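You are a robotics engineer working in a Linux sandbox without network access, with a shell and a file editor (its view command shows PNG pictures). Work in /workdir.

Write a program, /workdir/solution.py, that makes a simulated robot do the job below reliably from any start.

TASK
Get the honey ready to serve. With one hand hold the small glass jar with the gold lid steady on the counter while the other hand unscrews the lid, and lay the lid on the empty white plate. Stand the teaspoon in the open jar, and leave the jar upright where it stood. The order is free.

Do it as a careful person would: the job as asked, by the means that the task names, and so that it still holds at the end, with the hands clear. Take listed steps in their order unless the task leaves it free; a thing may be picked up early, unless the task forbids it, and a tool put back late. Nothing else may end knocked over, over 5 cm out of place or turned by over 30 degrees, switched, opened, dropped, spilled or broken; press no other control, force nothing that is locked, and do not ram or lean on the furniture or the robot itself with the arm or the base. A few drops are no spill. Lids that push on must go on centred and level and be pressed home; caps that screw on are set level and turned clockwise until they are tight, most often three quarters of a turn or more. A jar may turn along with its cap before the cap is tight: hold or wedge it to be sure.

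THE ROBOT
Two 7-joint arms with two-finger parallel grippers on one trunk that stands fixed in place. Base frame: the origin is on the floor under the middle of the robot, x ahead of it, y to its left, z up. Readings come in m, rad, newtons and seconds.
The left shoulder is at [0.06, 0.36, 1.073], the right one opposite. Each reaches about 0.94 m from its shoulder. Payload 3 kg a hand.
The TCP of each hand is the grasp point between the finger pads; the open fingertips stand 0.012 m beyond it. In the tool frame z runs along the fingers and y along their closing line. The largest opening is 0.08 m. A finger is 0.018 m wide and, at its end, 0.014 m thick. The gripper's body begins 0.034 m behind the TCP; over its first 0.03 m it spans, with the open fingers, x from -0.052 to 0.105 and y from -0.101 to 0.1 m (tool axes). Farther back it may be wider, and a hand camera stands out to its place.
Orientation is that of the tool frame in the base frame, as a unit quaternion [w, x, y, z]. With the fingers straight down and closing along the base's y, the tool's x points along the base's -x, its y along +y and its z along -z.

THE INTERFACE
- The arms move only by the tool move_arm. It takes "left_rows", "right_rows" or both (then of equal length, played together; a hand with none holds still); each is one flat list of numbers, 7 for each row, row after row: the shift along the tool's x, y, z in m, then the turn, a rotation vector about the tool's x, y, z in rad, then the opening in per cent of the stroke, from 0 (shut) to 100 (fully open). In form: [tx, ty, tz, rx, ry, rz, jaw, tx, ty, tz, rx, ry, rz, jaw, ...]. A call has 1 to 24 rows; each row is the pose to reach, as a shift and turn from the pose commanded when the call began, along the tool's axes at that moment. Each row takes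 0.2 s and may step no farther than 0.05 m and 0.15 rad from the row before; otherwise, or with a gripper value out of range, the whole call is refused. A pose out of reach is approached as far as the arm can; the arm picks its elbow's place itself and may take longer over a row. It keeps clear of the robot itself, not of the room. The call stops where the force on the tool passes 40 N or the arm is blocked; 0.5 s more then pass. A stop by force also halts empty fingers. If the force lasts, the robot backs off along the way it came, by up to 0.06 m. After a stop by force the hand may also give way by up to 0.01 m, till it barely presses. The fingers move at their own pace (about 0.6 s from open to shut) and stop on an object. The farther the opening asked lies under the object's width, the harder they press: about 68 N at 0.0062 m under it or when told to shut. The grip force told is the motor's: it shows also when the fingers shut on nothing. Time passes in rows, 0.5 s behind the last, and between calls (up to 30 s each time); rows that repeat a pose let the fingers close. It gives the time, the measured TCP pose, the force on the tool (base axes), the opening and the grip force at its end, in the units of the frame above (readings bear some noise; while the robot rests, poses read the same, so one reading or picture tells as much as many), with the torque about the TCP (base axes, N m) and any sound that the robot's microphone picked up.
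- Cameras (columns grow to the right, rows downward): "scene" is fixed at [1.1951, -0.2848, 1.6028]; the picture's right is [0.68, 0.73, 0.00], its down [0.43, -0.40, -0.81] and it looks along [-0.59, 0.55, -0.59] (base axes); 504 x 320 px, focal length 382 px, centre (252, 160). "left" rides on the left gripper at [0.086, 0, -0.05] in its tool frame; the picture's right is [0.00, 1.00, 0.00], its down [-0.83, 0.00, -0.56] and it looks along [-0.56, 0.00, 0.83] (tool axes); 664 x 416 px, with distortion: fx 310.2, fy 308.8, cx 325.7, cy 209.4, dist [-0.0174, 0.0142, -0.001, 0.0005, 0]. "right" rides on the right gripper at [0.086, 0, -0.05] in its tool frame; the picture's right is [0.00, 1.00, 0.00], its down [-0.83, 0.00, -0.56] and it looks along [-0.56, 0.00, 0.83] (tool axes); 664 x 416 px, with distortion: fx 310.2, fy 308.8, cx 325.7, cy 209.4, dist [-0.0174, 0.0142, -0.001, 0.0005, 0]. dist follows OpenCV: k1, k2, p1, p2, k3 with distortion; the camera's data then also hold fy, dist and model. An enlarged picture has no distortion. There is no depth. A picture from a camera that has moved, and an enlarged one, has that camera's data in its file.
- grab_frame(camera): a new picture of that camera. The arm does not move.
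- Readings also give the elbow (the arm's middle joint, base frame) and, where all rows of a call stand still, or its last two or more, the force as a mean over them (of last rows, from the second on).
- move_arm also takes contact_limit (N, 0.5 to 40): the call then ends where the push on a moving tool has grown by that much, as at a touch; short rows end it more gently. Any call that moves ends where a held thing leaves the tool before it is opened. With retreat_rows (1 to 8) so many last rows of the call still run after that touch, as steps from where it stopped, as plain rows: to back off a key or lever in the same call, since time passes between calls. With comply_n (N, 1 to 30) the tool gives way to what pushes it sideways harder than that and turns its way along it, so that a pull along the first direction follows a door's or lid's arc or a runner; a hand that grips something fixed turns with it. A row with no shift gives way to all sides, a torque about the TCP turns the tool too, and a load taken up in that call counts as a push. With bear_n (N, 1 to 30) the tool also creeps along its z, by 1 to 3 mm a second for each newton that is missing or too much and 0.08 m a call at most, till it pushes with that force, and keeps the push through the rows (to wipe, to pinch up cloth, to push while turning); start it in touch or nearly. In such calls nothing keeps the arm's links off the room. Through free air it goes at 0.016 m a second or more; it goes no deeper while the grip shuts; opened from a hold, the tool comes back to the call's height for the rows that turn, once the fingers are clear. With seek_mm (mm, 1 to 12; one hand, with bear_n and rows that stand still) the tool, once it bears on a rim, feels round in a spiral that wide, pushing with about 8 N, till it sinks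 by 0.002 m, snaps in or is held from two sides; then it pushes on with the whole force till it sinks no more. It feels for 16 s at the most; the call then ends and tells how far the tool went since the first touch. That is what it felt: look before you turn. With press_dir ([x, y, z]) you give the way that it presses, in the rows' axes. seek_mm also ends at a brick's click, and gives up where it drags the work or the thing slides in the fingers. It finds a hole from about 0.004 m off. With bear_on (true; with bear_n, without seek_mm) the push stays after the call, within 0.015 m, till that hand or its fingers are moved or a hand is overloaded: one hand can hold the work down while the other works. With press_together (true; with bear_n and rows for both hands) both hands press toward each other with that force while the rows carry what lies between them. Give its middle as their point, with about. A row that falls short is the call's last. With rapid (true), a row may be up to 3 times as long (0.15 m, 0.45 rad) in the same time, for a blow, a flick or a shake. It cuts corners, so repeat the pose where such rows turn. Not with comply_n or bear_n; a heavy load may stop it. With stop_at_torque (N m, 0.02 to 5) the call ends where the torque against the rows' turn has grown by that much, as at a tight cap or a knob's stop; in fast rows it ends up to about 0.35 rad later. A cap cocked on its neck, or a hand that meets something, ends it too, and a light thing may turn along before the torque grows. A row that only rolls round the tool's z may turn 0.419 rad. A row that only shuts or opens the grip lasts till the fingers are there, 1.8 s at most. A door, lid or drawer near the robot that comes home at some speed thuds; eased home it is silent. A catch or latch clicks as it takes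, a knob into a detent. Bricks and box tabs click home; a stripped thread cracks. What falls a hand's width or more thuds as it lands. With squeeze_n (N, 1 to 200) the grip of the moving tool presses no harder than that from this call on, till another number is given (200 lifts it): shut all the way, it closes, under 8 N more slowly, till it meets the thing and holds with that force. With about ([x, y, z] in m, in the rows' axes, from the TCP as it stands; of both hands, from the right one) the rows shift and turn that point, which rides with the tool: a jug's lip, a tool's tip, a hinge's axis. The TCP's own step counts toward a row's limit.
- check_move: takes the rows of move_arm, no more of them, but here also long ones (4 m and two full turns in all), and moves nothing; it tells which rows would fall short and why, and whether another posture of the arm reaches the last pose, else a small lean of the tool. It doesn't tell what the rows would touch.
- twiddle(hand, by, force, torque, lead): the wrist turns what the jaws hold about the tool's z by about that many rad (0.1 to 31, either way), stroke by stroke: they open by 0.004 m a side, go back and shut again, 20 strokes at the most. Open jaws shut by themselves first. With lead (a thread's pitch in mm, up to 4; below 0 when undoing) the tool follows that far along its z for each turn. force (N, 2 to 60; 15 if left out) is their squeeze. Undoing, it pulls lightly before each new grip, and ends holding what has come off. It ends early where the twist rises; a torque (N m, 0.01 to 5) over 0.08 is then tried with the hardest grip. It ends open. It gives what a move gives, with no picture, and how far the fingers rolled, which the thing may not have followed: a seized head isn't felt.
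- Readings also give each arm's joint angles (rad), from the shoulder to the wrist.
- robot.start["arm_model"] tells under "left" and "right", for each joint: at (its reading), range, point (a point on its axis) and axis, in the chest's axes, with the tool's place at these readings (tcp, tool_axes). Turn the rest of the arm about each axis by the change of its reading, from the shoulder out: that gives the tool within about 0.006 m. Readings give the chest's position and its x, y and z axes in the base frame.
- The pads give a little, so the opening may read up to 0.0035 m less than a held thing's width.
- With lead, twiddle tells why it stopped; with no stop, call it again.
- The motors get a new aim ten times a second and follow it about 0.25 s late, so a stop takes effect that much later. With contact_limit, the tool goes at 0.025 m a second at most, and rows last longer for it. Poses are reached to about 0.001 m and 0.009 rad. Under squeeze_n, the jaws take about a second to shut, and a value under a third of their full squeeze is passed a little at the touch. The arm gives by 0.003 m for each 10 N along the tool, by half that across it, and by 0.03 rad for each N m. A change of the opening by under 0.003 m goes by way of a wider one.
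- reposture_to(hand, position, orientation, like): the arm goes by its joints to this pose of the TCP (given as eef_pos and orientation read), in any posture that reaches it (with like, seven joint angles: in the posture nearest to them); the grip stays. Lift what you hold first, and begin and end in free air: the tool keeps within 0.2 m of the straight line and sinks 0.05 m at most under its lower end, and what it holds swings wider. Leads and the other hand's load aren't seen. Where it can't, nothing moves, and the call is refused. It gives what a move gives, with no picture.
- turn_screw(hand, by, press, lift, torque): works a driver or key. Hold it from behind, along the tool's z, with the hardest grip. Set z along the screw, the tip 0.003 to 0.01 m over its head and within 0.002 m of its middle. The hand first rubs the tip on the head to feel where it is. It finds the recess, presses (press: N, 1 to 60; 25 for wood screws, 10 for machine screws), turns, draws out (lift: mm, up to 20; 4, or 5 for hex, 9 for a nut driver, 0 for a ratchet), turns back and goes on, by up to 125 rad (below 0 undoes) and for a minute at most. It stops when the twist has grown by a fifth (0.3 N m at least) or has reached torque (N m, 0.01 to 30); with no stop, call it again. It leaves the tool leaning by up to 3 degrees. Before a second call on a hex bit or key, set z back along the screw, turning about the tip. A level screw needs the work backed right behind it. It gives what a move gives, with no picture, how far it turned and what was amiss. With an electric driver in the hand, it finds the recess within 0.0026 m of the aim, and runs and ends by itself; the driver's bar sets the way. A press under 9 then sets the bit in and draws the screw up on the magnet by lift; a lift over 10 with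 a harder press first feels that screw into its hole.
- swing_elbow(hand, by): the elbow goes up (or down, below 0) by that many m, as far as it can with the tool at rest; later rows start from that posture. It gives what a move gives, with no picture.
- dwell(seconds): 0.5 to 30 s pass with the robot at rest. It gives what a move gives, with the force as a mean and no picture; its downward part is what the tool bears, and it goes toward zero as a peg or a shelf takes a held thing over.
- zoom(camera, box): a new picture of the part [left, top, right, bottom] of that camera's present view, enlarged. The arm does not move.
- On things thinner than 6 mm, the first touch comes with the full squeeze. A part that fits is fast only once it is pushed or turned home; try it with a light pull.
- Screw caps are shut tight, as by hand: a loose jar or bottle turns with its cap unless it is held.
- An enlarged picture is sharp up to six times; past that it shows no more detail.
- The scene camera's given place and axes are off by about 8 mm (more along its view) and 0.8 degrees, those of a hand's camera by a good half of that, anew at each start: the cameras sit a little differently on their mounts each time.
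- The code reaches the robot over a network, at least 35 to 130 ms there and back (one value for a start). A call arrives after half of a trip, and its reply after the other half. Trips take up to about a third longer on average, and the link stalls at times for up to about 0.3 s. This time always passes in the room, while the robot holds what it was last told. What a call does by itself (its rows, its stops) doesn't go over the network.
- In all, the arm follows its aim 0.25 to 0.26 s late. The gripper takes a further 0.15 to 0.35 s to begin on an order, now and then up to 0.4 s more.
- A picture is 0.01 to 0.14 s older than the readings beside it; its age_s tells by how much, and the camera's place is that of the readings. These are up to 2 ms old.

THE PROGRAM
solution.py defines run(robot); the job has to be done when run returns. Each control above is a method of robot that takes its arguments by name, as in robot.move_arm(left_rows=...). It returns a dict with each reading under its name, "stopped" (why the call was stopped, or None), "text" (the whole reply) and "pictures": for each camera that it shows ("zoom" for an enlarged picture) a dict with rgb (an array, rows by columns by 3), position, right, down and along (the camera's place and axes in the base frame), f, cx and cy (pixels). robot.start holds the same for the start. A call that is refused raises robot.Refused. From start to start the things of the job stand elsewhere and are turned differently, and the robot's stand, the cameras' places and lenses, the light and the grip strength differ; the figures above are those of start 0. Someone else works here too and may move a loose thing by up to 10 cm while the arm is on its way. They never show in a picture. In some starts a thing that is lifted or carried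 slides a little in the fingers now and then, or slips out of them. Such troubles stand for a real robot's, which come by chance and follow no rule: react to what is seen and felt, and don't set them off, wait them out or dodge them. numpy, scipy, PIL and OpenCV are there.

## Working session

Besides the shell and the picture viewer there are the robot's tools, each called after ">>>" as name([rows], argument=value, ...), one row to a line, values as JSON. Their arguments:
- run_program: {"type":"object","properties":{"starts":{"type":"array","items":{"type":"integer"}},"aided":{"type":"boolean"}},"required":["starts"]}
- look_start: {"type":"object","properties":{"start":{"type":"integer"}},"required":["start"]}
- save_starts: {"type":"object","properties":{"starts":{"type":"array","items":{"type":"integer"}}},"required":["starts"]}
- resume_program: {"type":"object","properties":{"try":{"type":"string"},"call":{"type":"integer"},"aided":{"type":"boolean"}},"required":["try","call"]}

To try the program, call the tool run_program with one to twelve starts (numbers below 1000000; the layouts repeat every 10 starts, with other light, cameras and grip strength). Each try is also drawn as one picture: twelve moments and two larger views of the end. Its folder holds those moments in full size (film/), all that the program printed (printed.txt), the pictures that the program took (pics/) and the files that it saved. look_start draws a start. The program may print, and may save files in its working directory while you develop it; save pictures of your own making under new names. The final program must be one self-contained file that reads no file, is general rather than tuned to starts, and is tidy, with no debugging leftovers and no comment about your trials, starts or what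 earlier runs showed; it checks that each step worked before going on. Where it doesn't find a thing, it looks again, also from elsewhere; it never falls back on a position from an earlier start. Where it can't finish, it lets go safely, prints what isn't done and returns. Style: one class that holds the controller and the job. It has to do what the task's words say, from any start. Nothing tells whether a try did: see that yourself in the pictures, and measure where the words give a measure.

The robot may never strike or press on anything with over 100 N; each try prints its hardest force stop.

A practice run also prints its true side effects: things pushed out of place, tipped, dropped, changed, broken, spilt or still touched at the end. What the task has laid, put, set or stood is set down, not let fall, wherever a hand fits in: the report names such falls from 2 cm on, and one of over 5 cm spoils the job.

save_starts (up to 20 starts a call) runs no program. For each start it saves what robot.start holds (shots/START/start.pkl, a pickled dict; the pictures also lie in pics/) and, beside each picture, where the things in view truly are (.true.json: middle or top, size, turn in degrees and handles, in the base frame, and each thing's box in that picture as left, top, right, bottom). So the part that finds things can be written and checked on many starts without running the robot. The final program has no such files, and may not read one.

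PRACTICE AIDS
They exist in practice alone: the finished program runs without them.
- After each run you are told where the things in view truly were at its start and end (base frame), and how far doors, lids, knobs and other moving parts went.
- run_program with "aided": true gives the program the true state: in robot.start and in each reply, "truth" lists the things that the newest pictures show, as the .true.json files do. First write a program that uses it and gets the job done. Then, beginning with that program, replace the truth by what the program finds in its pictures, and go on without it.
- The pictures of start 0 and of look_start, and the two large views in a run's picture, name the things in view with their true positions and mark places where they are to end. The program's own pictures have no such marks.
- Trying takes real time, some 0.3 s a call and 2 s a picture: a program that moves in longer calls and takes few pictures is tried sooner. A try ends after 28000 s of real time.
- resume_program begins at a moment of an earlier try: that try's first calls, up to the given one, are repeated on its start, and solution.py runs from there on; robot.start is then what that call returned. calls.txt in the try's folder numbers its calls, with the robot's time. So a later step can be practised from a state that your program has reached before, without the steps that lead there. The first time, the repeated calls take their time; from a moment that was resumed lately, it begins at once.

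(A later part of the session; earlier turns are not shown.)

>>> run_program(starts=[300,301,302,303,304,305,306,307,308,309])

```text
start 300: the program ran to its end; ended at 288 s after 162 calls; force stops 0; side effects: none; picture: runs/072_start300/film.png
truly, at the start (base frame, m): honey jar middle [0.588, 0.189, 0.973], turned 48.0 degrees; side plate middle [0.951, 0.407, 0.935], turned -27.0 degrees; teaspoon middle [0.651, 0.026, 0.932], turned 31.0 degrees; honey jar top [0.588, 0.189, 0.929], turned 48.0 degrees; lid middle [0.588, 0.189, 1.017], turned 48.0 degrees
truly, at the end (base frame, m): honey jar middle [0.588, 0.19, 0.973], turned 48.0 degrees; side plate middle [0.951, 0.407, 0.935], turned -27.0 degrees; honey jar top [0.588, 0.19, 0.929], turned 48.0 degrees
truly, parts that move: middle unit top drawer slides from 0 (shut) to 480 (open) mm: 0 at the start, 0 to 0 on the way, 0 at the end
The honey is ready to serve.

start 301: the program ran to its end; ended at 411 s after 216 calls; force stops 0; side effects: none; picture: runs/072_start301/film.png
truly, at the start (base frame, m): honey jar middle [0.809, 0.253, 0.973], turned 37.0 degrees; side plate middle [0.624, 0.606, 0.935], turned 6.0 degrees; teaspoon middle [0.568, -0.114, 0.932], turned -130.0 degrees; honey jar top [0.809, 0.253, 0.929], turned 37.0 degrees; lid middle [0.809, 0.253, 1.017], turned 37.0 degrees
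truly, at the end (base frame, m): honey jar middle [0.809, 0.253, 0.973], turned 42.0 degrees; side plate middle [0.624, 0.606, 0.935], turned 5.0 degrees; lid middle [0.628, 0.605, 0.938], turned 31.0 degrees
Setback: the fingers have not found the spoon's handle
The honey is ready to serve.

start 302: the program ran to its end; ended at 2074 s after 1149 calls; force stops 0; side effects: sponge tipped; sponge was pushed out of place; picture: runs/072_start302/film.png
truly, at the start (base frame, m): honey jar middle [0.844, 0.137, 0.973], turned -74.0 degrees; side plate middle [1.112, 0.196, 0.935], turned 111.0 degrees; teaspoon middle [0.677, -0.071, 0.932], turned -54.0 degrees; honey jar top [0.844, 0.137, 0.929], turned -74.0 degrees
truly, at the end (base frame, m): honey jar middle [0.844, 0.137, 0.973], turned -75.0 degrees; side plate middle [1.078, 0.198, 0.935], turned 106.0 degrees; teaspoon middle [0.847, 0.122, 0.997], turned 116.0 degrees; honey jar top [0.844, 0.137, 0.929], turned -75.0 degrees
truly, parts that move: middle unit top drawer slides from 0 (shut) to 480 (open) mm: 0 at the start, 0 to 0 on the way, 0 at the end; middle unit second drawer slides from 0 (shut) to 480 (open) mm: 0 at the start, 0 to 0 on the way, 0 at the end
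Setback: the spoon has slipped out of the left hand
Setback: the left hand has not got the spoon
Setback: the spoon has slipped out of the left hand
Setback: the spoon has slipped out of the left hand
Setback: the fingers have not found the spoon's handle
Setback: the fingers have not found the spoon's handle
Setback: the spoon has slipped out of the left hand
Setback: the fingers have not found the spoon's handle
Setback: the spoon has slipped out of the left hand
Setback: the spoon has slipped out of the left hand
Setback: the spoon has slipped out of the left hand
Setback: the spoon has slipped out of the left hand
Setback: the spoon has slipped out of the left hand
Setback: the fingers have not found the spoon's handle
Setback: the spoon has slipped out of the left hand
Setback: the spoon has slipped out of the left hand
Setback: the spoon has slipped out of the left hand
Setback: the left hand has met something: stopped in row 10 (left hand): the force on the tool changed by as much as was asked; the commanded pose now lies on the row's line, as far along as the tool got
The honey is ready to serve.

start 303: the program ran to its end; ended at 246 s after 145 calls; force stops 0; side effects: none; picture: runs/072_start303/film.png
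truly, at the start (base frame, m): honey jar middle [0.602, 0.001, 0.973], turned 156.0 degrees; side plate middle [0.8, 0.338, 0.935], turned 130.0 degrees; teaspoon middle [0.671, -0.314, 0.932], turned -96.0 degrees; honey jar top [0.602, 0.001, 0.929], turned 156.0 degrees; lid middle [0.602, 0.001, 1.017], turned 156.0 degrees
truly, at the end (base frame, m): honey jar middle [0.601, 0.002, 0.973], turned 157.0 degrees; side plate middle [0.8, 0.338, 0.935], turned 130.0 degrees; teaspoon middle [0.601, 0.015, 0.996], turned -85.0 degrees; honey jar top [0.601, 0.002, 0.929], turned 157.0 degrees
The honey is ready to serve.

start 304: the program ran to its end; ended at 270 s after 153 calls; force stops 0; side effects: none; picture: runs/072_start304/film.png
truly, at the start (base frame, m): honey jar middle [0.575, -0.026, 0.973], turned 122.0 degrees; side plate middle [0.888, 0.338, 0.935], turned -109.0 degrees; teaspoon middle [0.869, -0.034, 0.932], turned 19.0 degrees; honey jar top [0.575, -0.026, 0.929], turned 122.0 degrees; lid middle [0.575, -0.026, 1.017], turned 122.0 degrees
truly, at the end (base frame, m): honey jar middle [0.576, -0.026, 0.973], turned 123.0 degrees; side plate middle [0.888, 0.338, 0.935], turned -109.0 degrees; teaspoon middle [0.58, -0.015, 0.996], turned -105.0 degrees; honey jar top [0.576, -0.026, 0.929], turned 123.0 degrees
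truly, parts that move: middle unit top drawer slides from 0 (shut) to 480 (open) mm: 0 at the start, 0 to 0 on the way, 0 at the end
The honey is ready to serve.

start 305: the program ran to its end; ended at 243 s after 147 calls; force stops 0; side effects: none; picture: runs/072_start305/film.png
truly, at the start (base frame, m): honey jar middle [0.611, 0.183, 0.973], turned 85.0 degrees; side plate middle [0.754, 0.49, 0.935], turned -42.0 degrees; teaspoon middle [0.589, -0.058, 0.932], turned -157.0 degrees; honey jar top [0.611, 0.183, 0.929], turned 85.0 degrees; lid middle [0.611, 0.183, 1.017], turned 85.0 degrees
truly, at the end (base frame, m): honey jar middle [0.61, 0.185, 0.973], turned 85.0 degrees; side plate middle [0.754, 0.49, 0.935], turned -42.0 degrees; teaspoon middle [0.609, 0.171, 0.996], turned 99.0 degrees
truly, parts that move: middle unit top drawer slides from 0 (shut) to 480 (open) mm: 0 at the start, 0 to 0 on the way, 0 at the end
The honey is ready to serve.

start 306: the program ran to its end; ended at 376 s after 210 calls; force stops 0; side effects: none; picture: runs/072_start306/film.png
truly, at the start (base frame, m): honey jar middle [0.57, -0.165, 0.973], turned -2.0 degrees; side plate middle [0.635, 0.213, 0.935], turned -86.0 degrees; teaspoon middle [0.76, -0.077, 0.932], turned 127.0 degrees; honey jar top [0.57, -0.165, 0.929], turned -2.0 degrees; lid middle [0.57, -0.165, 1.017], turned -2.0 degrees
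truly, at the end (base frame, m): honey jar middle [0.569, -0.164, 0.973], turned -2.0 degrees; side plate middle [0.635, 0.213, 0.935], turned -86.0 degrees; teaspoon middle [0.565, -0.18, 0.998], turned 74.0 degrees; honey jar top [0.569, -0.164, 0.929], turned -2.0 degrees; lid middle [0.635, 0.215, 0.938], turned -101.0 degrees
truly, parts that move: middle unit top drawer slides from 0 (shut) to 480 (open) mm: 0 at the start, 0 to 0 on the way, 0 at the end
Setback: the spoon has slipped out of the right hand
The honey is ready to serve.

start 307: the program ran to its end; ended at 264 s after 151 calls; force stops 0; side effects: none; picture: runs/072_start307/film.png
truly, at the start (base frame, m): honey jar middle [0.615, 0.0, 0.973], turned 155.0 degrees; side plate middle [0.786, 0.384, 0.935], turned -151.0 degrees; teaspoon middle [0.801, -0.024, 0.932], turned -19.0 degrees; honey jar top [0.615, 0.0, 0.929], turned 155.0 degrees; lid middle [0.615, 0.0, 1.017], turned 155.0 degrees
truly, at the end (base frame, m): honey jar middle [0.616, 0.0, 0.973], turned 155.0 degrees; side plate middle [0.786, 0.384, 0.935], turned -151.0 degrees; teaspoon middle [0.616, 0.015, 0.997], turned -87.0 degrees; honey jar top [0.616, 0.0, 0.929], turned 155.0 degrees
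truly, parts that move: middle unit top drawer slides from 0 (shut) to 480 (open) mm: 0 at the start, 0 to 0 on the way, 0 at the end
The honey is ready to serve.

start 308: the program ran to its end; ended at 253 s after 145 calls; force stops 0; side effects: none; picture: runs/072_start308/film.png
truly, at the start (base frame, m): honey jar middle [0.732, 0.244, 0.973], turned -15.0 degrees; side plate middle [0.479, 0.44, 0.935], turned 63.0 degrees; teaspoon middle [0.472, -0.275, 0.932], turned 116.0 degrees; honey jar top [0.732, 0.244, 0.929], turned -15.0 degrees; lid middle [0.732, 0.244, 1.017], turned -15.0 degrees
truly, at the end (base frame, m): honey jar middle [0.73, 0.244, 0.973], turned -15.0 degrees; side plate middle [0.479, 0.44, 0.935], turned 63.0 degrees; teaspoon middle [0.74, 0.254, 0.996], turned -137.0 degrees; honey jar top [0.73, 0.244, 0.929], turned -15.0 degrees; lid middle [0.477, 0.442, 0.938], turned -120.0 degrees
The honey is ready to serve.

start 309: the program ran to its end; ended at 391 s after 207 calls; force stops 0; side effects: none; picture: runs/072_start309/film.png
truly, at the start (base frame, m): honey jar middle [0.925, 0.08, 0.973], turned 115.0 degrees; side plate middle [0.871, 0.436, 0.935], turned 157.0 degrees; teaspoon middle [0.723, 0.094, 0.932], turned -73.0 degrees; honey jar top [0.925, 0.08, 0.929], turned 115.0 degrees
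truly, at the end (base frame, m): honey jar middle [0.925, 0.08, 0.973], turned 115.0 degrees; side plate middle [0.871, 0.436, 0.935], turned 157.0 degrees; teaspoon middle [0.926, 0.077, 0.991], turned 108.0 degrees; honey jar top [0.925, 0.08, 0.929], turned 115.0 degrees
truly, parts that move: middle unit top drawer slides from 0 (shut) to 480 (open) mm: 0 at the start, 0 to 0 on the way, 0 at the end
The honey is ready to serve.
```

```bash
cd /workdir; cmp solution.py old/solution_072.py && echo same; python dev/endpics.py /tmp/out.png runs/072_start*; ls runs/072_start302; cat dev/endpics.py
```

```text
same
calls.txt
film
film.png
pics
printed.txt
solution.py
import sys,glob,json,os,cv2,numpy as np
# last view of the jar, zoom of the spoon check and last view of the lid of each run
rows=[]
for d in sys.argv[2:]:
    P=sorted(glob.glob(d+'/pics/*.png'),key=lambda p:int(os.path.basename(p).split('_')[0]))
    hand=[p for p in P if p.endswith(('left.png','right.png'))]
    def crop(p,s=110):
        im=cv2.imread(p); h,w=im.shape[:2]; return cv2.resize(im[h//2-s-20:h//2+s-20,w//2-s:w//2+s],(260,260),interpolation=cv2.INTER_CUBIC)
    a=crop(hand[-2],80); b=crop(hand[-1],130)
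    cv2.putText(a,d.rstrip('/').split('start')[-1],(5,22),0,0.8,(0,255,255),2)
    rows.append(np.hstack([a,b]))
while len(rows)%3: rows.append(rows[0]*0)
cv2.imwrite(sys.argv[1],np.vstack([np.hstack(rows[i:i+3]) for i in range(0,len(rows),3)]))
```

View /tmp/out.png

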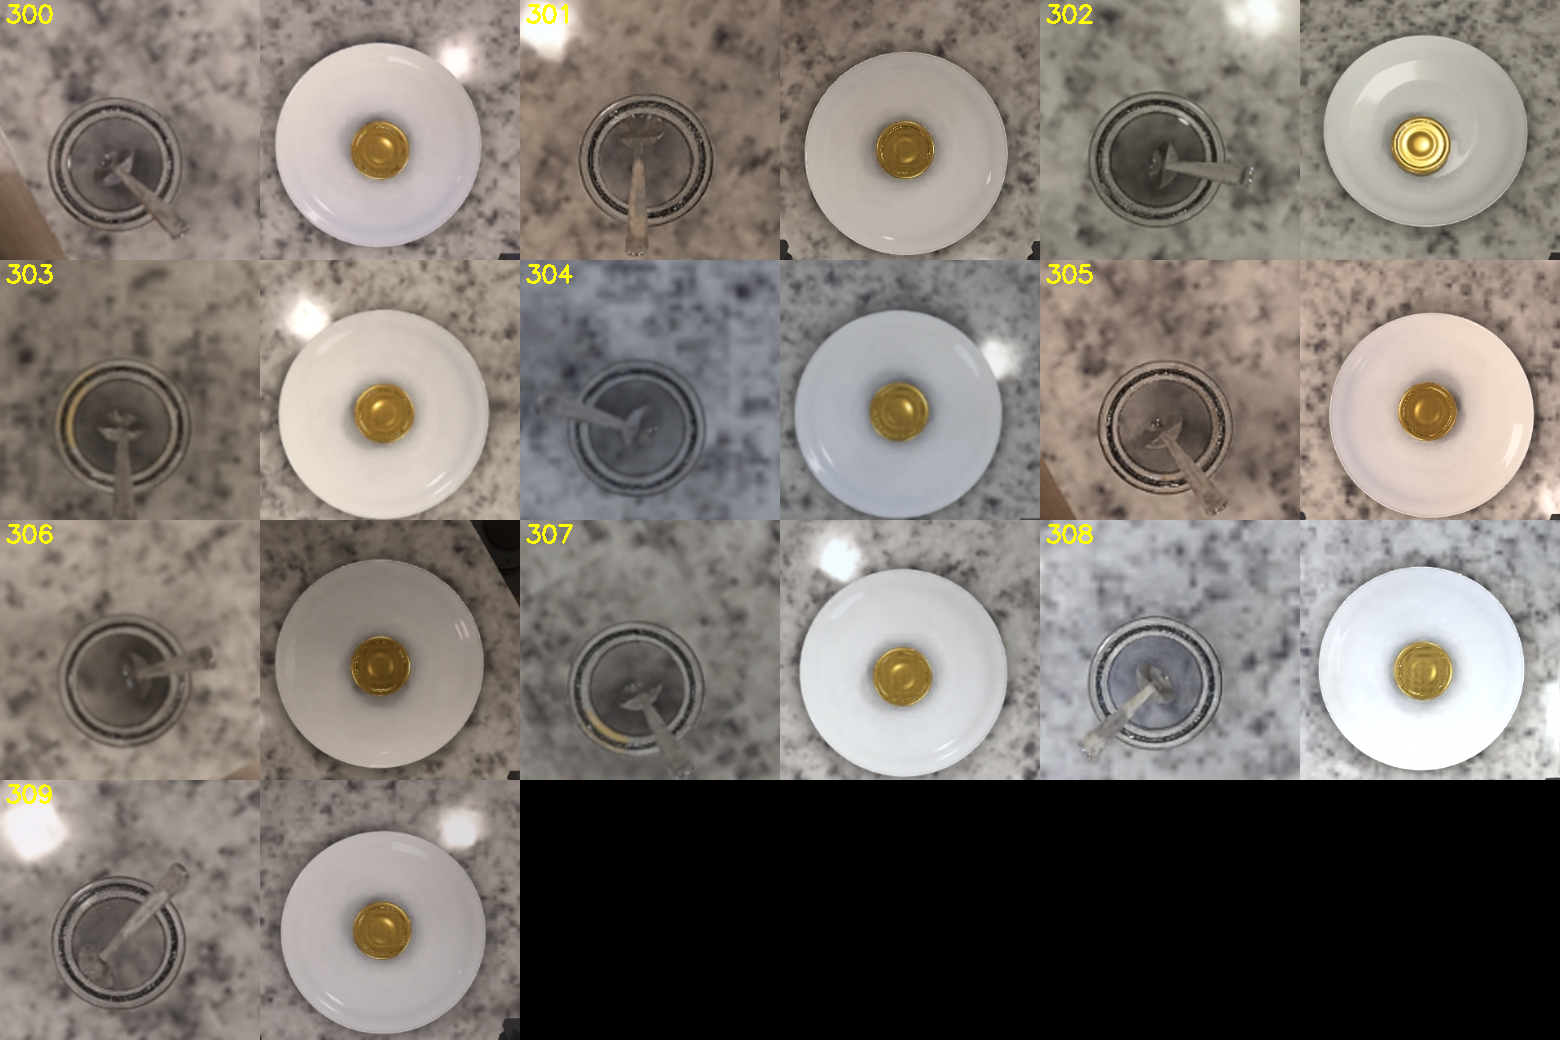

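View /workdir/runs/072_start302/film.png

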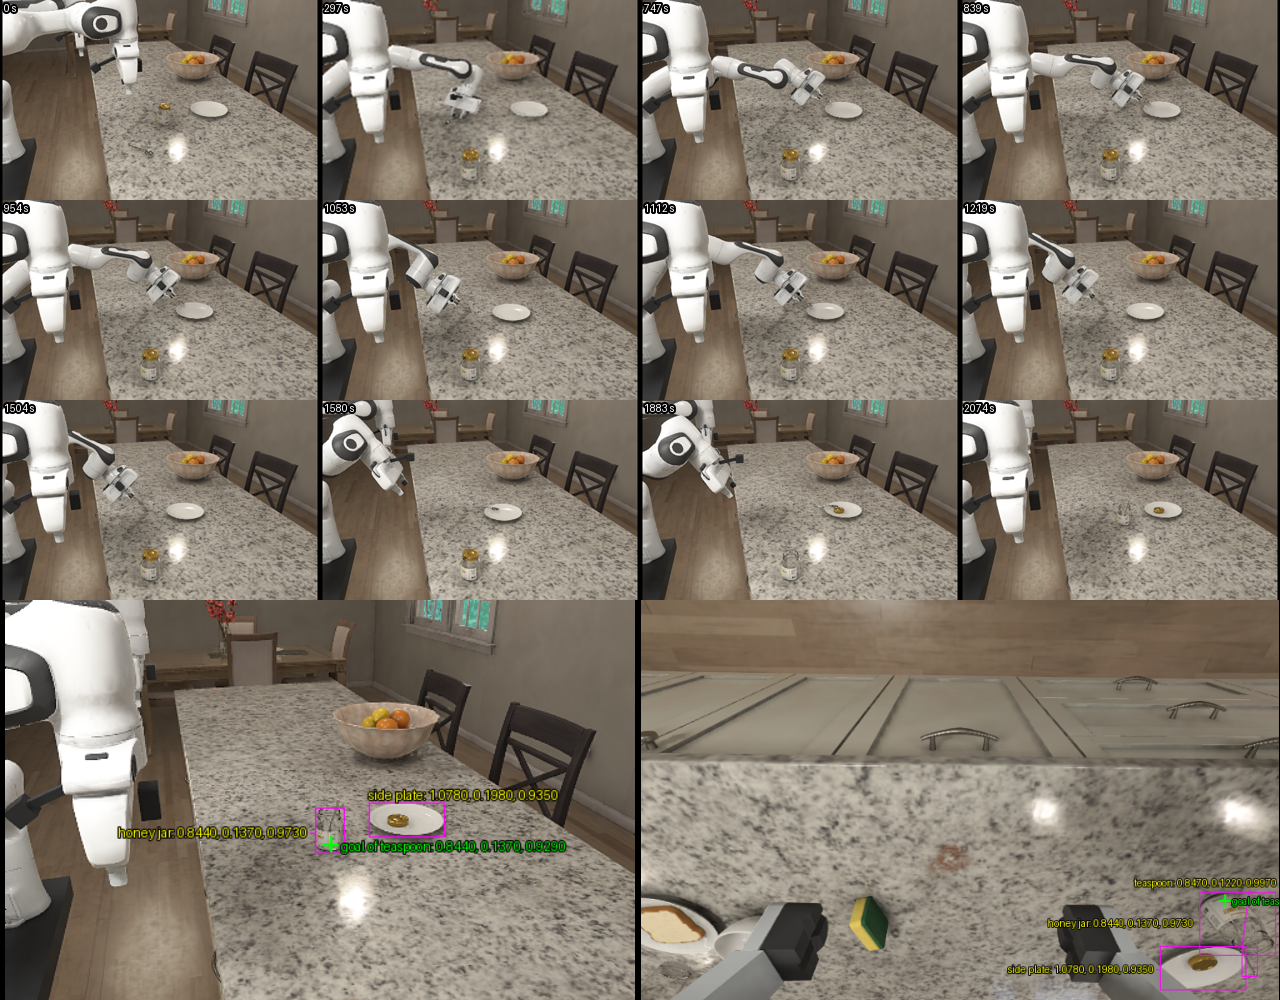

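```bash
cd /workdir; head -30 runs/072_start302/calls.txt | cut -c1-250; wc -l runs/072_start302/calls.txt; cat runs/072_start302/printed.txt; ls runs/072_start302/pics | wc -l; ls runs/072_start302/film
```

```text
1 1.1 s dwell
2 1.1 s grab_frame
3 2.2 s dwell
4 2.2 s grab_frame
5 3.2 s dwell
6 3.3 s grab_frame
7 4.3 s dwell
8 4.4 s grab_frame
9 4.4 s zoom
10 8.6 s reposture_to
11 11.0 s reposture_to
12 12.1 s dwell
13 12.1 s grab_frame
14 13.7 s reposture_to
15 14.7 s dwell
16 14.8 s grab_frame
17 17.1 s reposture_to
18 18.2 s dwell
19 18.2 s grab_frame
20 19.7 s reposture_to
21 21.1 s reposture_to
22 22.1 s dwell
23 22.1 s grab_frame
24 24.2 s reposture_to
25 26.3 s reposture_to
26 29.2 s reposture_to
27 30.3 s dwell
28 30.3 s grab_frame
29 31.9 s reposture_to
30 32.9 s dwell
1148 runs/072_start302/calls.txt
Setback: the spoon has slipped out of the left hand
Setback: the left hand has not got the spoon
Setback: the spoon has slipped out of the left hand
Setback: the spoon has slipped out of the left hand
Setback: the fingers have not found the spoon's handle
Setback: the fingers have not found the spoon's handle
Setback: the spoon has slipped out of the left hand
Setback: the fingers have not found the spoon's handle
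Setback: the spoon has slipped out of the left hand
Setback: the spoon has slipped out of the left hand
Setback: the spoon has slipped out of the left hand
Setback: the spoon has slipped out of the left hand
Setback: the spoon has slipped out of the left hand
Setback: the fingers have not found the spoon's handle
Setback: the spoon has slipped out of the left hand
Setback: the spoon has slipped out of the left hand
Setback: the spoon has slipped out of the left hand
Setback: the left hand has met something: stopped in row 10 (left hand): the force on the tool changed by as much as was asked; the commanded pose now lies on the row's line, as far along as the tool got
The honey is ready to serve.
456
00_0s.png
01_297s.png
02_747s.png
03_839s.png
04_954s.png
05_1053s.png
06_1112s.png
07_1219s.png
08_1504s.png
09_1580s.png
10_1883s.png
11_2074s.png
```

```bash
cd /workdir; cat src/40_track.py; cat dev/harness.py | head -120
```

```text
    # ------------------------------------------------------- keeping track

    def note(self, name, place, margin=0.04):
        """Remember where a thing is, and its bulk as upright cylinders; the counter round it counts as free."""
        self.at[name] = place
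        self.unsure.pop(name, None)
        radius, top = BULK[name]
        middles = [place] if name != "spoon" else [place[:2] + along * self.heading(place[2])[:2]
                                                   for along in np.linspace(-0.056, 0.056, 5)]
        self.things[name] = [(*middle, radius, self.counter + top) for middle in middles]
        if name == "jar" and self.spoon_stands:
            self.things[name].append((*place, 0.045, self.counter + SPOON_LENGTH + 0.005))
        cells = self.window(None, 0, MAP_CELL)[..., :2]
        for middle in middles:
            self.bare |= np.linalg.norm(cells - middle, axis=2) < radius + margin
        free = (self.bare | (cells[..., 0] < self.front + 0.04)).astype(np.uint8)
        self.room = cv2.distanceTransform(free, cv2.DIST_L2, 5) * MAP_CELL

    def apart(self, name, place):
        return np.linalg.norm(self.at[name][:2] - place[:2])

    def room_for(self, name, places):
        """Level gap from each of these places to the other things and the clutter."""
        spots = np.array([self.spot(place) for place in places])
        posts = [post for other, thing in self.things.items() if other != name for post in thing]
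        return np.minimum(self.gap_to_posts(spots[:, None], np.zeros(1), posts), self.room_at(spots))

    def free_spots(self, name, near, wanted_gap):
        """Free places on the counter: those near `near`, with room all round and clear of the edge first."""
        spots = self.grid((self.front + 0.08, -0.36), (0.85 - self.front - 0.08, 0.76), 0.04).reshape(-1, 3)[:, :2]
        gaps = self.room_for(name, spots)
        costs = (np.linalg.norm(spots - near[:2], axis=1) - 2 * np.minimum(gaps, wanted_gap)
                 - 1.5 * np.minimum(spots[:, 0] - self.front, wanted_gap))
        return [spots[n] for n in np.argsort(costs) if gaps[n] > 0.09]

    def free_hands(self):
        return [hand for hand in HANDS if not self.held[hand]]

    def holder_of(self, name):
        return next((hand for hand in HANDS if self.held[hand] == name), None)

    def tour(self, stray=0.0):
        """Views of the whole counter within reach, from places up to `stray` off the usual ones."""
        views = []
        for hand in self.free_hands():
            if not self.held[OTHER[hand]]:
                self.park(OTHER[hand])
            for x, y, azimuth, pitch, camera_up in TOUR:
                place = self.spot((x, y * SIDE[hand]) + self.rng.uniform(-stray, stray, 2), 0.31)
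                choice = self.choose(hand, [[(place, self.aim(azimuth * SIDE[hand], pitch, camera_up))]])
                if choice is not None:
                    self.travel(hand, choice[1][0])
                    views.append(self.look(hand))
        return views

    @staticmethod
    def viewpoint(target, tool, distance):
        """The pose with these tool axes from which the hand's camera has the target in the middle."""
        dip = np.radians(CAMERA_DIP)
        return target - tool @ (CAMERA_AT + distance * np.array([-np.sin(dip), 0, np.cos(dip)])), tool

    def look_at(self, place):
        """A list with a view of a place, as straight from above as a free hand can take it."""
        hands = sorted(self.free_hands(), key=lambda hand: -SIDE[hand] * place[1])
        for pitch, hand in itertools.product((90 - CAMERA_DIP, 40, 22), hands):
            in_the_way = len(hands) == 2 and np.linalg.norm(self.pose(OTHER[hand])[0][:2] - place) < 0.4
            paths = [[self.viewpoint(self.spot(place), self.aim(azimuth, pitch), 0.32)]
                     for azimuth in range(-150, 181, 30)]
            choice = self.choose(hand, paths, seeds=6, other=False if in_the_way else None)
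            if choice is not None:
                if in_the_way:
                    self.park(OTHER[hand])
                self.travel(hand, choice[1][0])
                return [self.look(hand)]
        return []

    def sight(self, name, view):
        """Take a last look at a thing; the step is off if the thing isn't where it was."""
        before = self.at[name]
        found = self.find(name, [view], before)
        if found is None:
            self.unsure[name] = before[:2]
            self.variety = min(self.variety + 0.3, 1.5)
            raise Setback(f"the {name} is not to be seen where it was")
        self.note(name, found)
        if self.apart(name, before) > 0.015 or name == "spoon" and np.cos(np.radians(found[2] - before[2])) < 0.97:
            raise Setback(f"the {name} is not where it was")

    def found_at_jar(self, name):
        """Look whether the lid is on the jar or the spoon in it, and note that."""
        views = self.look_at(self.at["jar"])
        if not views:
            raise Setback("no camera can look down on the jar")
        if name == "lid":
            self.jar_open = self.find_lid(views, LID_TOP, self.at["jar"]) is None
            return not self.jar_open
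        closer = self.look_closer(views[0], self.spot(self.at["jar"], JAR_HEIGHT), 0.12)
        self.sight("jar", views[0])
        self.spoon_stands = self.spoon_in_jar(closer)
        self.note("jar", self.at["jar"])
        return self.spoon_stands

    def searches(self, name, near):
        """Ever more views in which to look for a thing, and where in them: first round where it was."""
        views = []
        if name == "plate" and near is not None:
            views.append(self.look_from_afar(near))
            yield views, near
        for shift in ((0, 0), (0.09, 0.08), (0.06, -0.12), (-0.07, 0.02)) if near is not None else ():
            views += self.look_at(near + shift)
            if views:
                yield views, near
        yield views + self.tour(stray=0.05) + [self.look_from_afar(AREA_MIDDLE, 0.8)], None

    def locate(self):
        """Find a thing whose place is unsure."""
        name = next(name for name in BULK if name in self.unsure)
        near = self.unsure[name]
        if name in ("lid", "spoon") and near is not None and self.apart("jar", near) < 0.1:
            if self.jar_open and self.found_at_jar(name):
                del self.unsure[name]
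                return
        for views, place in self.searches(name, near):
            found = self.find(name, views, place)
            if found is not None:
                return self.note(name, found)
        raise Setback(f"the {name} is not to be seen")

    def survey(self):
        """Calibrate the cameras, map the counter and find the things."""
        views = [self.look(camera) for camera in CAMERAS] + [self.look_from_afar(AREA_MIDDLE, 0.6)]
        self.calibrate(views)
        views += self.tour()
        self.calibrate(views)
        self.map_counter(views)
        self.unsure = dict.fromkeys(("jar", "plate", "spoon"))
        self.surveyed = True
        for name in list(self.unsure):
            found = self.find(name, views)
            if found is None:
                return
            self.note(name, found, margin=0.04 + BULK[name][1])

    def inspect(self):
        self.unsure.update({name: self.at[name] for name in ("jar", "plate", "lid")})
        self.inspected = True
import sys,pickle,time,traceback,functools,os; sys.path.insert(0,'/workdir/dev')
from main import *
np.set_printoptions(precision=4,suppress=True,linewidth=200)
STEPS=('survey','open_jar','carry_jar','take_jar','unscrew','lay_lid','pick_spoon','stand_spoon','return_jar','locate','tour','pick_lid','swing_plate','push_plate_back','put_away','recover','inspect','move_jar','aim_spoon','release_jar','wind_up','found_at_jar','post_watcher','fetch_spoon','draw_spoon','lift_spoon')
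NAMES={'lid':'lid','jar':'honey jar','spoon':'teaspoon','plate':'side plate'}
class Dev(HoneyJob):
    fault=None
    limit=800
    most=700
    def __init__(s,robot):
        s.f=open('log.txt','w'); s.n=0; s.T={}; s.views=[]; s.tag=''; s.snaps={}; s.extra=[]; s.t0=time.process_time()
        super().__init__(robot); s.upd(robot.start)
    def log(s,*a): print('[%d %.0fs]'%(s.n,s.state['t']),*a,file=s.f,flush=True)
    def upd(s,r):
        t=r.get('truth')
        if t:
            for o in (t['things'] if isinstance(t,dict) else t):
                if 'centre' in o and o['name'] in NAMES.values():
                    new=(np.array(o['centre']),o['yaw'],o['tilt']); old=s.T.get(o['name'])
                    if old is None or np.linalg.norm(old[0]-new[0])>0.0015 or abs(old[1]-new[1])>2 or abs(old[2]-new[2])>1: s.log('   TRUTH',o['name'],*new)
                    s.T[o['name']]=new
    def call(s,control,**k):
        if s.fault: s.fault(s,control,k)
        if time.process_time()-s.t0>s.limit or s.n>s.most: raise TimeoutError('dev time limit')
        try: r=super().call(control,**k)
        except s.robot.Refused as e:
            s.log('REFUSED',control,e); raise
        s.n+=1
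        h=k.get('hand') or ('left' if 'left_rows' in k else 'right' if 'right_rows' in k else None)
        ex=[l[:70] for l in r['text'].split('\n') if not l.startswith(('left','right','chest','t:','taken','truth'))and 'times;' not in l and len(l)<400]
        if h: s.log(control,h,{a:b for a,b in k.items() if a not in('left_rows','right_rows','hand','position','orientation','like','press_dir')},'p',s.pose(h)[0],'F',r[h+'_ft_force'],'T',r[h+'_torque'],'w',s.width(h),'clr',np.round(s.clearance(h,s.joints(h)),3).ravel(),ex or '')
        s.upd(r); return r
    def read_picture(s,cam,pic):
        v=super().read_picture(cam,pic); s.views.append((s.n,s.tag,v,dict(s.T),dict(s.held),s.jar_open,s.spoon_stands)); return v
    def save(s):
        pickle.dump((s.views,s.counter,s.mounts,getattr(s,'start0',None) or dict(s.robot.start),s.bare,s.front),open('views.pkl','wb')); pickle.dump(s.snaps,open('snaps.pkl','wb')); pickle.dump(s.extra,open('extra.pkl','wb'))
    def find_held_tip(s,empty,view,pose):
        r=super().find_held_tip(empty,view,pose); true=None
        if 'teaspoon' in s.T:
            p,t=pose; true=t.T@(s.T['teaspoon'][0]-p)
        ang=lambda v: None if v is None else (round(float(np.degrees(np.arctan2(v[0],v[2]))),1),round(float(np.linalg.norm(v)),4))
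        s.log('    held_tip expected',ang(s.spoon_in_hand),'found',ang(r),'true centre',ang(true),'y',None if true is None else true[1].round(4),'score %.2f'%s.debug)
        s.extra.append(('tip',s.n,empty,view,pose,s.spoon_in_hand,true)); return r
    def spoon_in_jar(s,view):
        r=super().spoon_in_jar(view); s.log('    spoon_in_jar',r,np.round(s.debug,3)); s.extra.append(('in',s.n,view,s.at['jar'],dict(s.T))); return r
    def plan_swing(s,*a,**k):
        r=super().plan_swing(*a,**k)
        if s.tag=='swing_plate': s.log('    plan_swing',np.round(r[0],2),np.round(s.debug),'turned %.0f'%s.plate_turned)
        return r
    def verdict(s):
        T=s.T
        if len(T)<4: return ''
        return 'TRUE lid-plate %.3f h %.3f tilt %d | spoon-jar %.3f h %.3f | jar tilt %d'%(np.linalg.norm((T['lid'][0]-T['side plate'][0])[:2]),T['lid'][0][2]-0.925,T['lid'][2],np.linalg.norm((T['teaspoon'][0]-T['honey jar'][0])[:2]),T['teaspoon'][0][2]-0.925,T['honey jar'][2])
def wrap(name):
    f=getattr(HoneyJob,name,None)
    if f is None: return
    def g(s,*a,**k):
        s.log('==',name,[x for x in a if isinstance(x,(str,int,float,np.number,tuple)) and name!='carry_jar'],list(s.unsure) if name=='locate' else ''); old=s.tag; s.tag=name
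        s.snaps.setdefault(s.n,pickle.dumps({k:v for k,v in s.__dict__.items() if k not in('robot','f','views','snaps','debug','state','chains','maps','extra','fault','start0','tag','t0','survey','pick_spoon','lay_lid','open_jar')}))
        try: return f(s,*a,**k)
        except Setback as e: s.log('SETBACK',name,e); raise
        except (ValueError,cv2.error): s.log(traceback.format_exc()); raise
        finally: s.tag=old
    setattr(Dev,name,g)
for n in STEPS: wrap(n)
def wrapf(name,thing):
    f=getattr(HoneyJob,name)
    def g(s,views,*a,**k):
        s.debug=None; r=f(s,views,*a,**k)
        d=s.debug[:2] if isinstance(s.debug,tuple) else s.debug
        s.log('   ',name,len(views),'->',r,'score',None if d is None else np.round(d,2),'err mm',None if r is None or thing not in s.T else ((r[:2]-s.T[thing][0][:2])*1000).round(1))
        return r
    setattr(Dev,name,g)
for n,t in (('find_lid','lid'),('find_plate','side plate'),('find_spoon','teaspoon'),('find_mouth','honey jar')): wrapf(n,t)
def go(j):
    t=time.process_time()
    try: j.work()
    except Exception as e: print('FAIL',j.n,repr(e)); j.log(traceback.format_exc())
    j.save(); print('calls',j.n,'cpu %.0f'%(time.process_time()-t),j.verdict())
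def run(robot): go(Dev(robot))

def resumed(robot,folder,n=None):
    import types
    views,counter,mounts,start,bare,front=pickle.load(open(f'/workdir/runs/{folder}/views.pkl','rb'))
    now=dict(robot.start); j=Dev(types.SimpleNamespace(start=start)); j.robot=robot; j.state.update(now)
    j.counter,j.mounts,j.bare,j.front=counter,mounts,bare,front
    if n is not None:
        j.__dict__.update(pickle.loads(pickle.load(open(f'/workdir/runs/{folder}/snaps.pkl','rb'))[n]))
    j.start0=start; j.upd(now)
    return j
```

```bash
cd /workdir; ls runs/072_start302/pics | grep png | sort -n | tr '\n' ' '; python - <<'EOF'
import glob,json,os,cv2,numpy as np
d='runs/072_start302'
P=sorted(glob.glob(d+'/pics/*_right.png'),key=lambda p:int(os.path.basename(p).split('_')[0]))
ims=[]
for p in P:
    im=cv2.resize(cv2.imread(p),(332,208),interpolation=cv2.INTER_AREA); cv2.putText(im,os.path.basename(p)[:-10],(5,22),0,0.8,(0,255,255),2); ims.append(im)
print(len(ims))
while len(ims)%5: ims.append(ims[0]*0)
cv2.imwrite('/tmp/r.png',np.vstack([np.hstack(ims[i:i+5]) for i in range(0,len(ims),5)]))
EOF
```

```text
000_left.png 000_right.png 000_scene.png 002_left.png 004_right.png 006_scene.png 008_scene.png 009_zoom.png 014_left.png 017_left.png 021_left.png 025_left.png 032_right.png 035_right.png 039_right.png 044_right.png 051_right.png 054_right.png 074_right.png 081_left.png 101_left.png 105_left.png 120_left.png 124_left.png 146_left.png 151_left.png 167_left.png 170_left.png 189_left.png 192_left.png 205_left.png 209_left.png 223_left.png 226_left.png 241_left.png 245_left.png 257_left.png 260_left.png 282_left.png 286_left.png 301_left.png 304_left.png 324_left.png 328_left.png 341_left.png 345_left.png 359_left.png 362_left.png 375_scene.png 376_zoom.png 379_scene.png 380_zoom.png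 386_scene.png 387_zoom.png 392_scene.png 393_zoom.png 396_scene.png 397_zoom.png 403_scene.png 404_zoom.png 409_scene.png 410_zoom.png 413_scene.png 414_zoom.png 420_scene.png 421_zoom.png 427_scene.png 428_zoom.png 431_scene.png 432_zoom.png 438_scene.png 439_zoom.png 446_scene.png 447_zoom.png 450_scene.png 451_zoom.png 457_scene.png 458_zoom.png 463_scene.png 464_zoom.png 467_scene.png 468_zoom.png 474_scene.png 475_zoom.png 480_scene.png 481_zoom.png 484_scene.png 485_zoom.png 491_scene.png 492_zoom.png 505_left.png 508_left.png 522_scene.png 523_zoom.png 526_scene.png 527_zoom.png 533_scene.png 534_zoom.png 539_scene.png 540_zoom.png 543_scene.png 544_zoom.png 550_scene.png 551_zoom.png 556_scene.png 557_zoom.png 560_scene.png 561_zoom.png 567_scene.png 568_zoom.png 573_scene.png 574_zoom.png 577_scene.png 578_zoom.png 584_scene.png 585_zoom.png 598_left.png 601_left.png 614_scene.png 615_zoom.png 618_scene.png 619_zoom.png 625_scene.png 626_zoom.png 632_scene.png 633_zoom.png 636_scene.png 637_zoom.png 643_scene.png 644_zoom.png 649_scene.png 650_zoom.png 653_scene.png 654_zoom.png 660_scene.png 661_zoom.png 666_scene.png 667_zoom.png 670_scene.png 671_zoom.png 677_scene.png 678_zoom.png 683_scene.png 684_zoom.png 687_scene.png 688_zoom.png 694_scene.png 695_zoom.png 707_left.png 710_left.png 724_left.png 728_left.png 740_scene.png 741_zoom.png 750_left.png 753_left.png 764_left.png 767_left.png 782_left.png 785_left.png 806_left.png 810_left.png 827_left.png 832_left.png 854_left.png 858_left.png 872_scene.png 873_zoom.png 876_scene.png 877_zoom.png 883_scene.png 884_zoom.png 892_left.png 895_left.png 898_left.png 902_left.png 905_left.png 908_left.png 912_left.png 916_left.png 921_right.png 924_right.png 927_right.png 931_right.png 933_scene.png 934_zoom.png 939_right.png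 942_right.png 949_left.png 991_left.png 1003_right.png 1006_left.png 1012_left.png 1022_scene.png 1023_zoom.png 1026_left.png 1042_right.png 1053_right.png 1056_right.png 1060_right.png 1063_right.png 1068_left.png 1071_left.png 1074_left.png 1077_left.png 1082_right.png 1085_right.png 1089_right.png 1093_right.png 1095_scene.png 1096_zoom.png 1102_left.png 1118_right.png 1122_right.png 1136_right.png 1137_zoom.png 1143_left.png 1146_left.png 1162_right.png 1164_scene.png 1165_zoom.png 1171_left.png 1174_left.png 1189_left.png 1192_left.png 1194_scene.png 1195_zoom.png 1200_left.png 29
```

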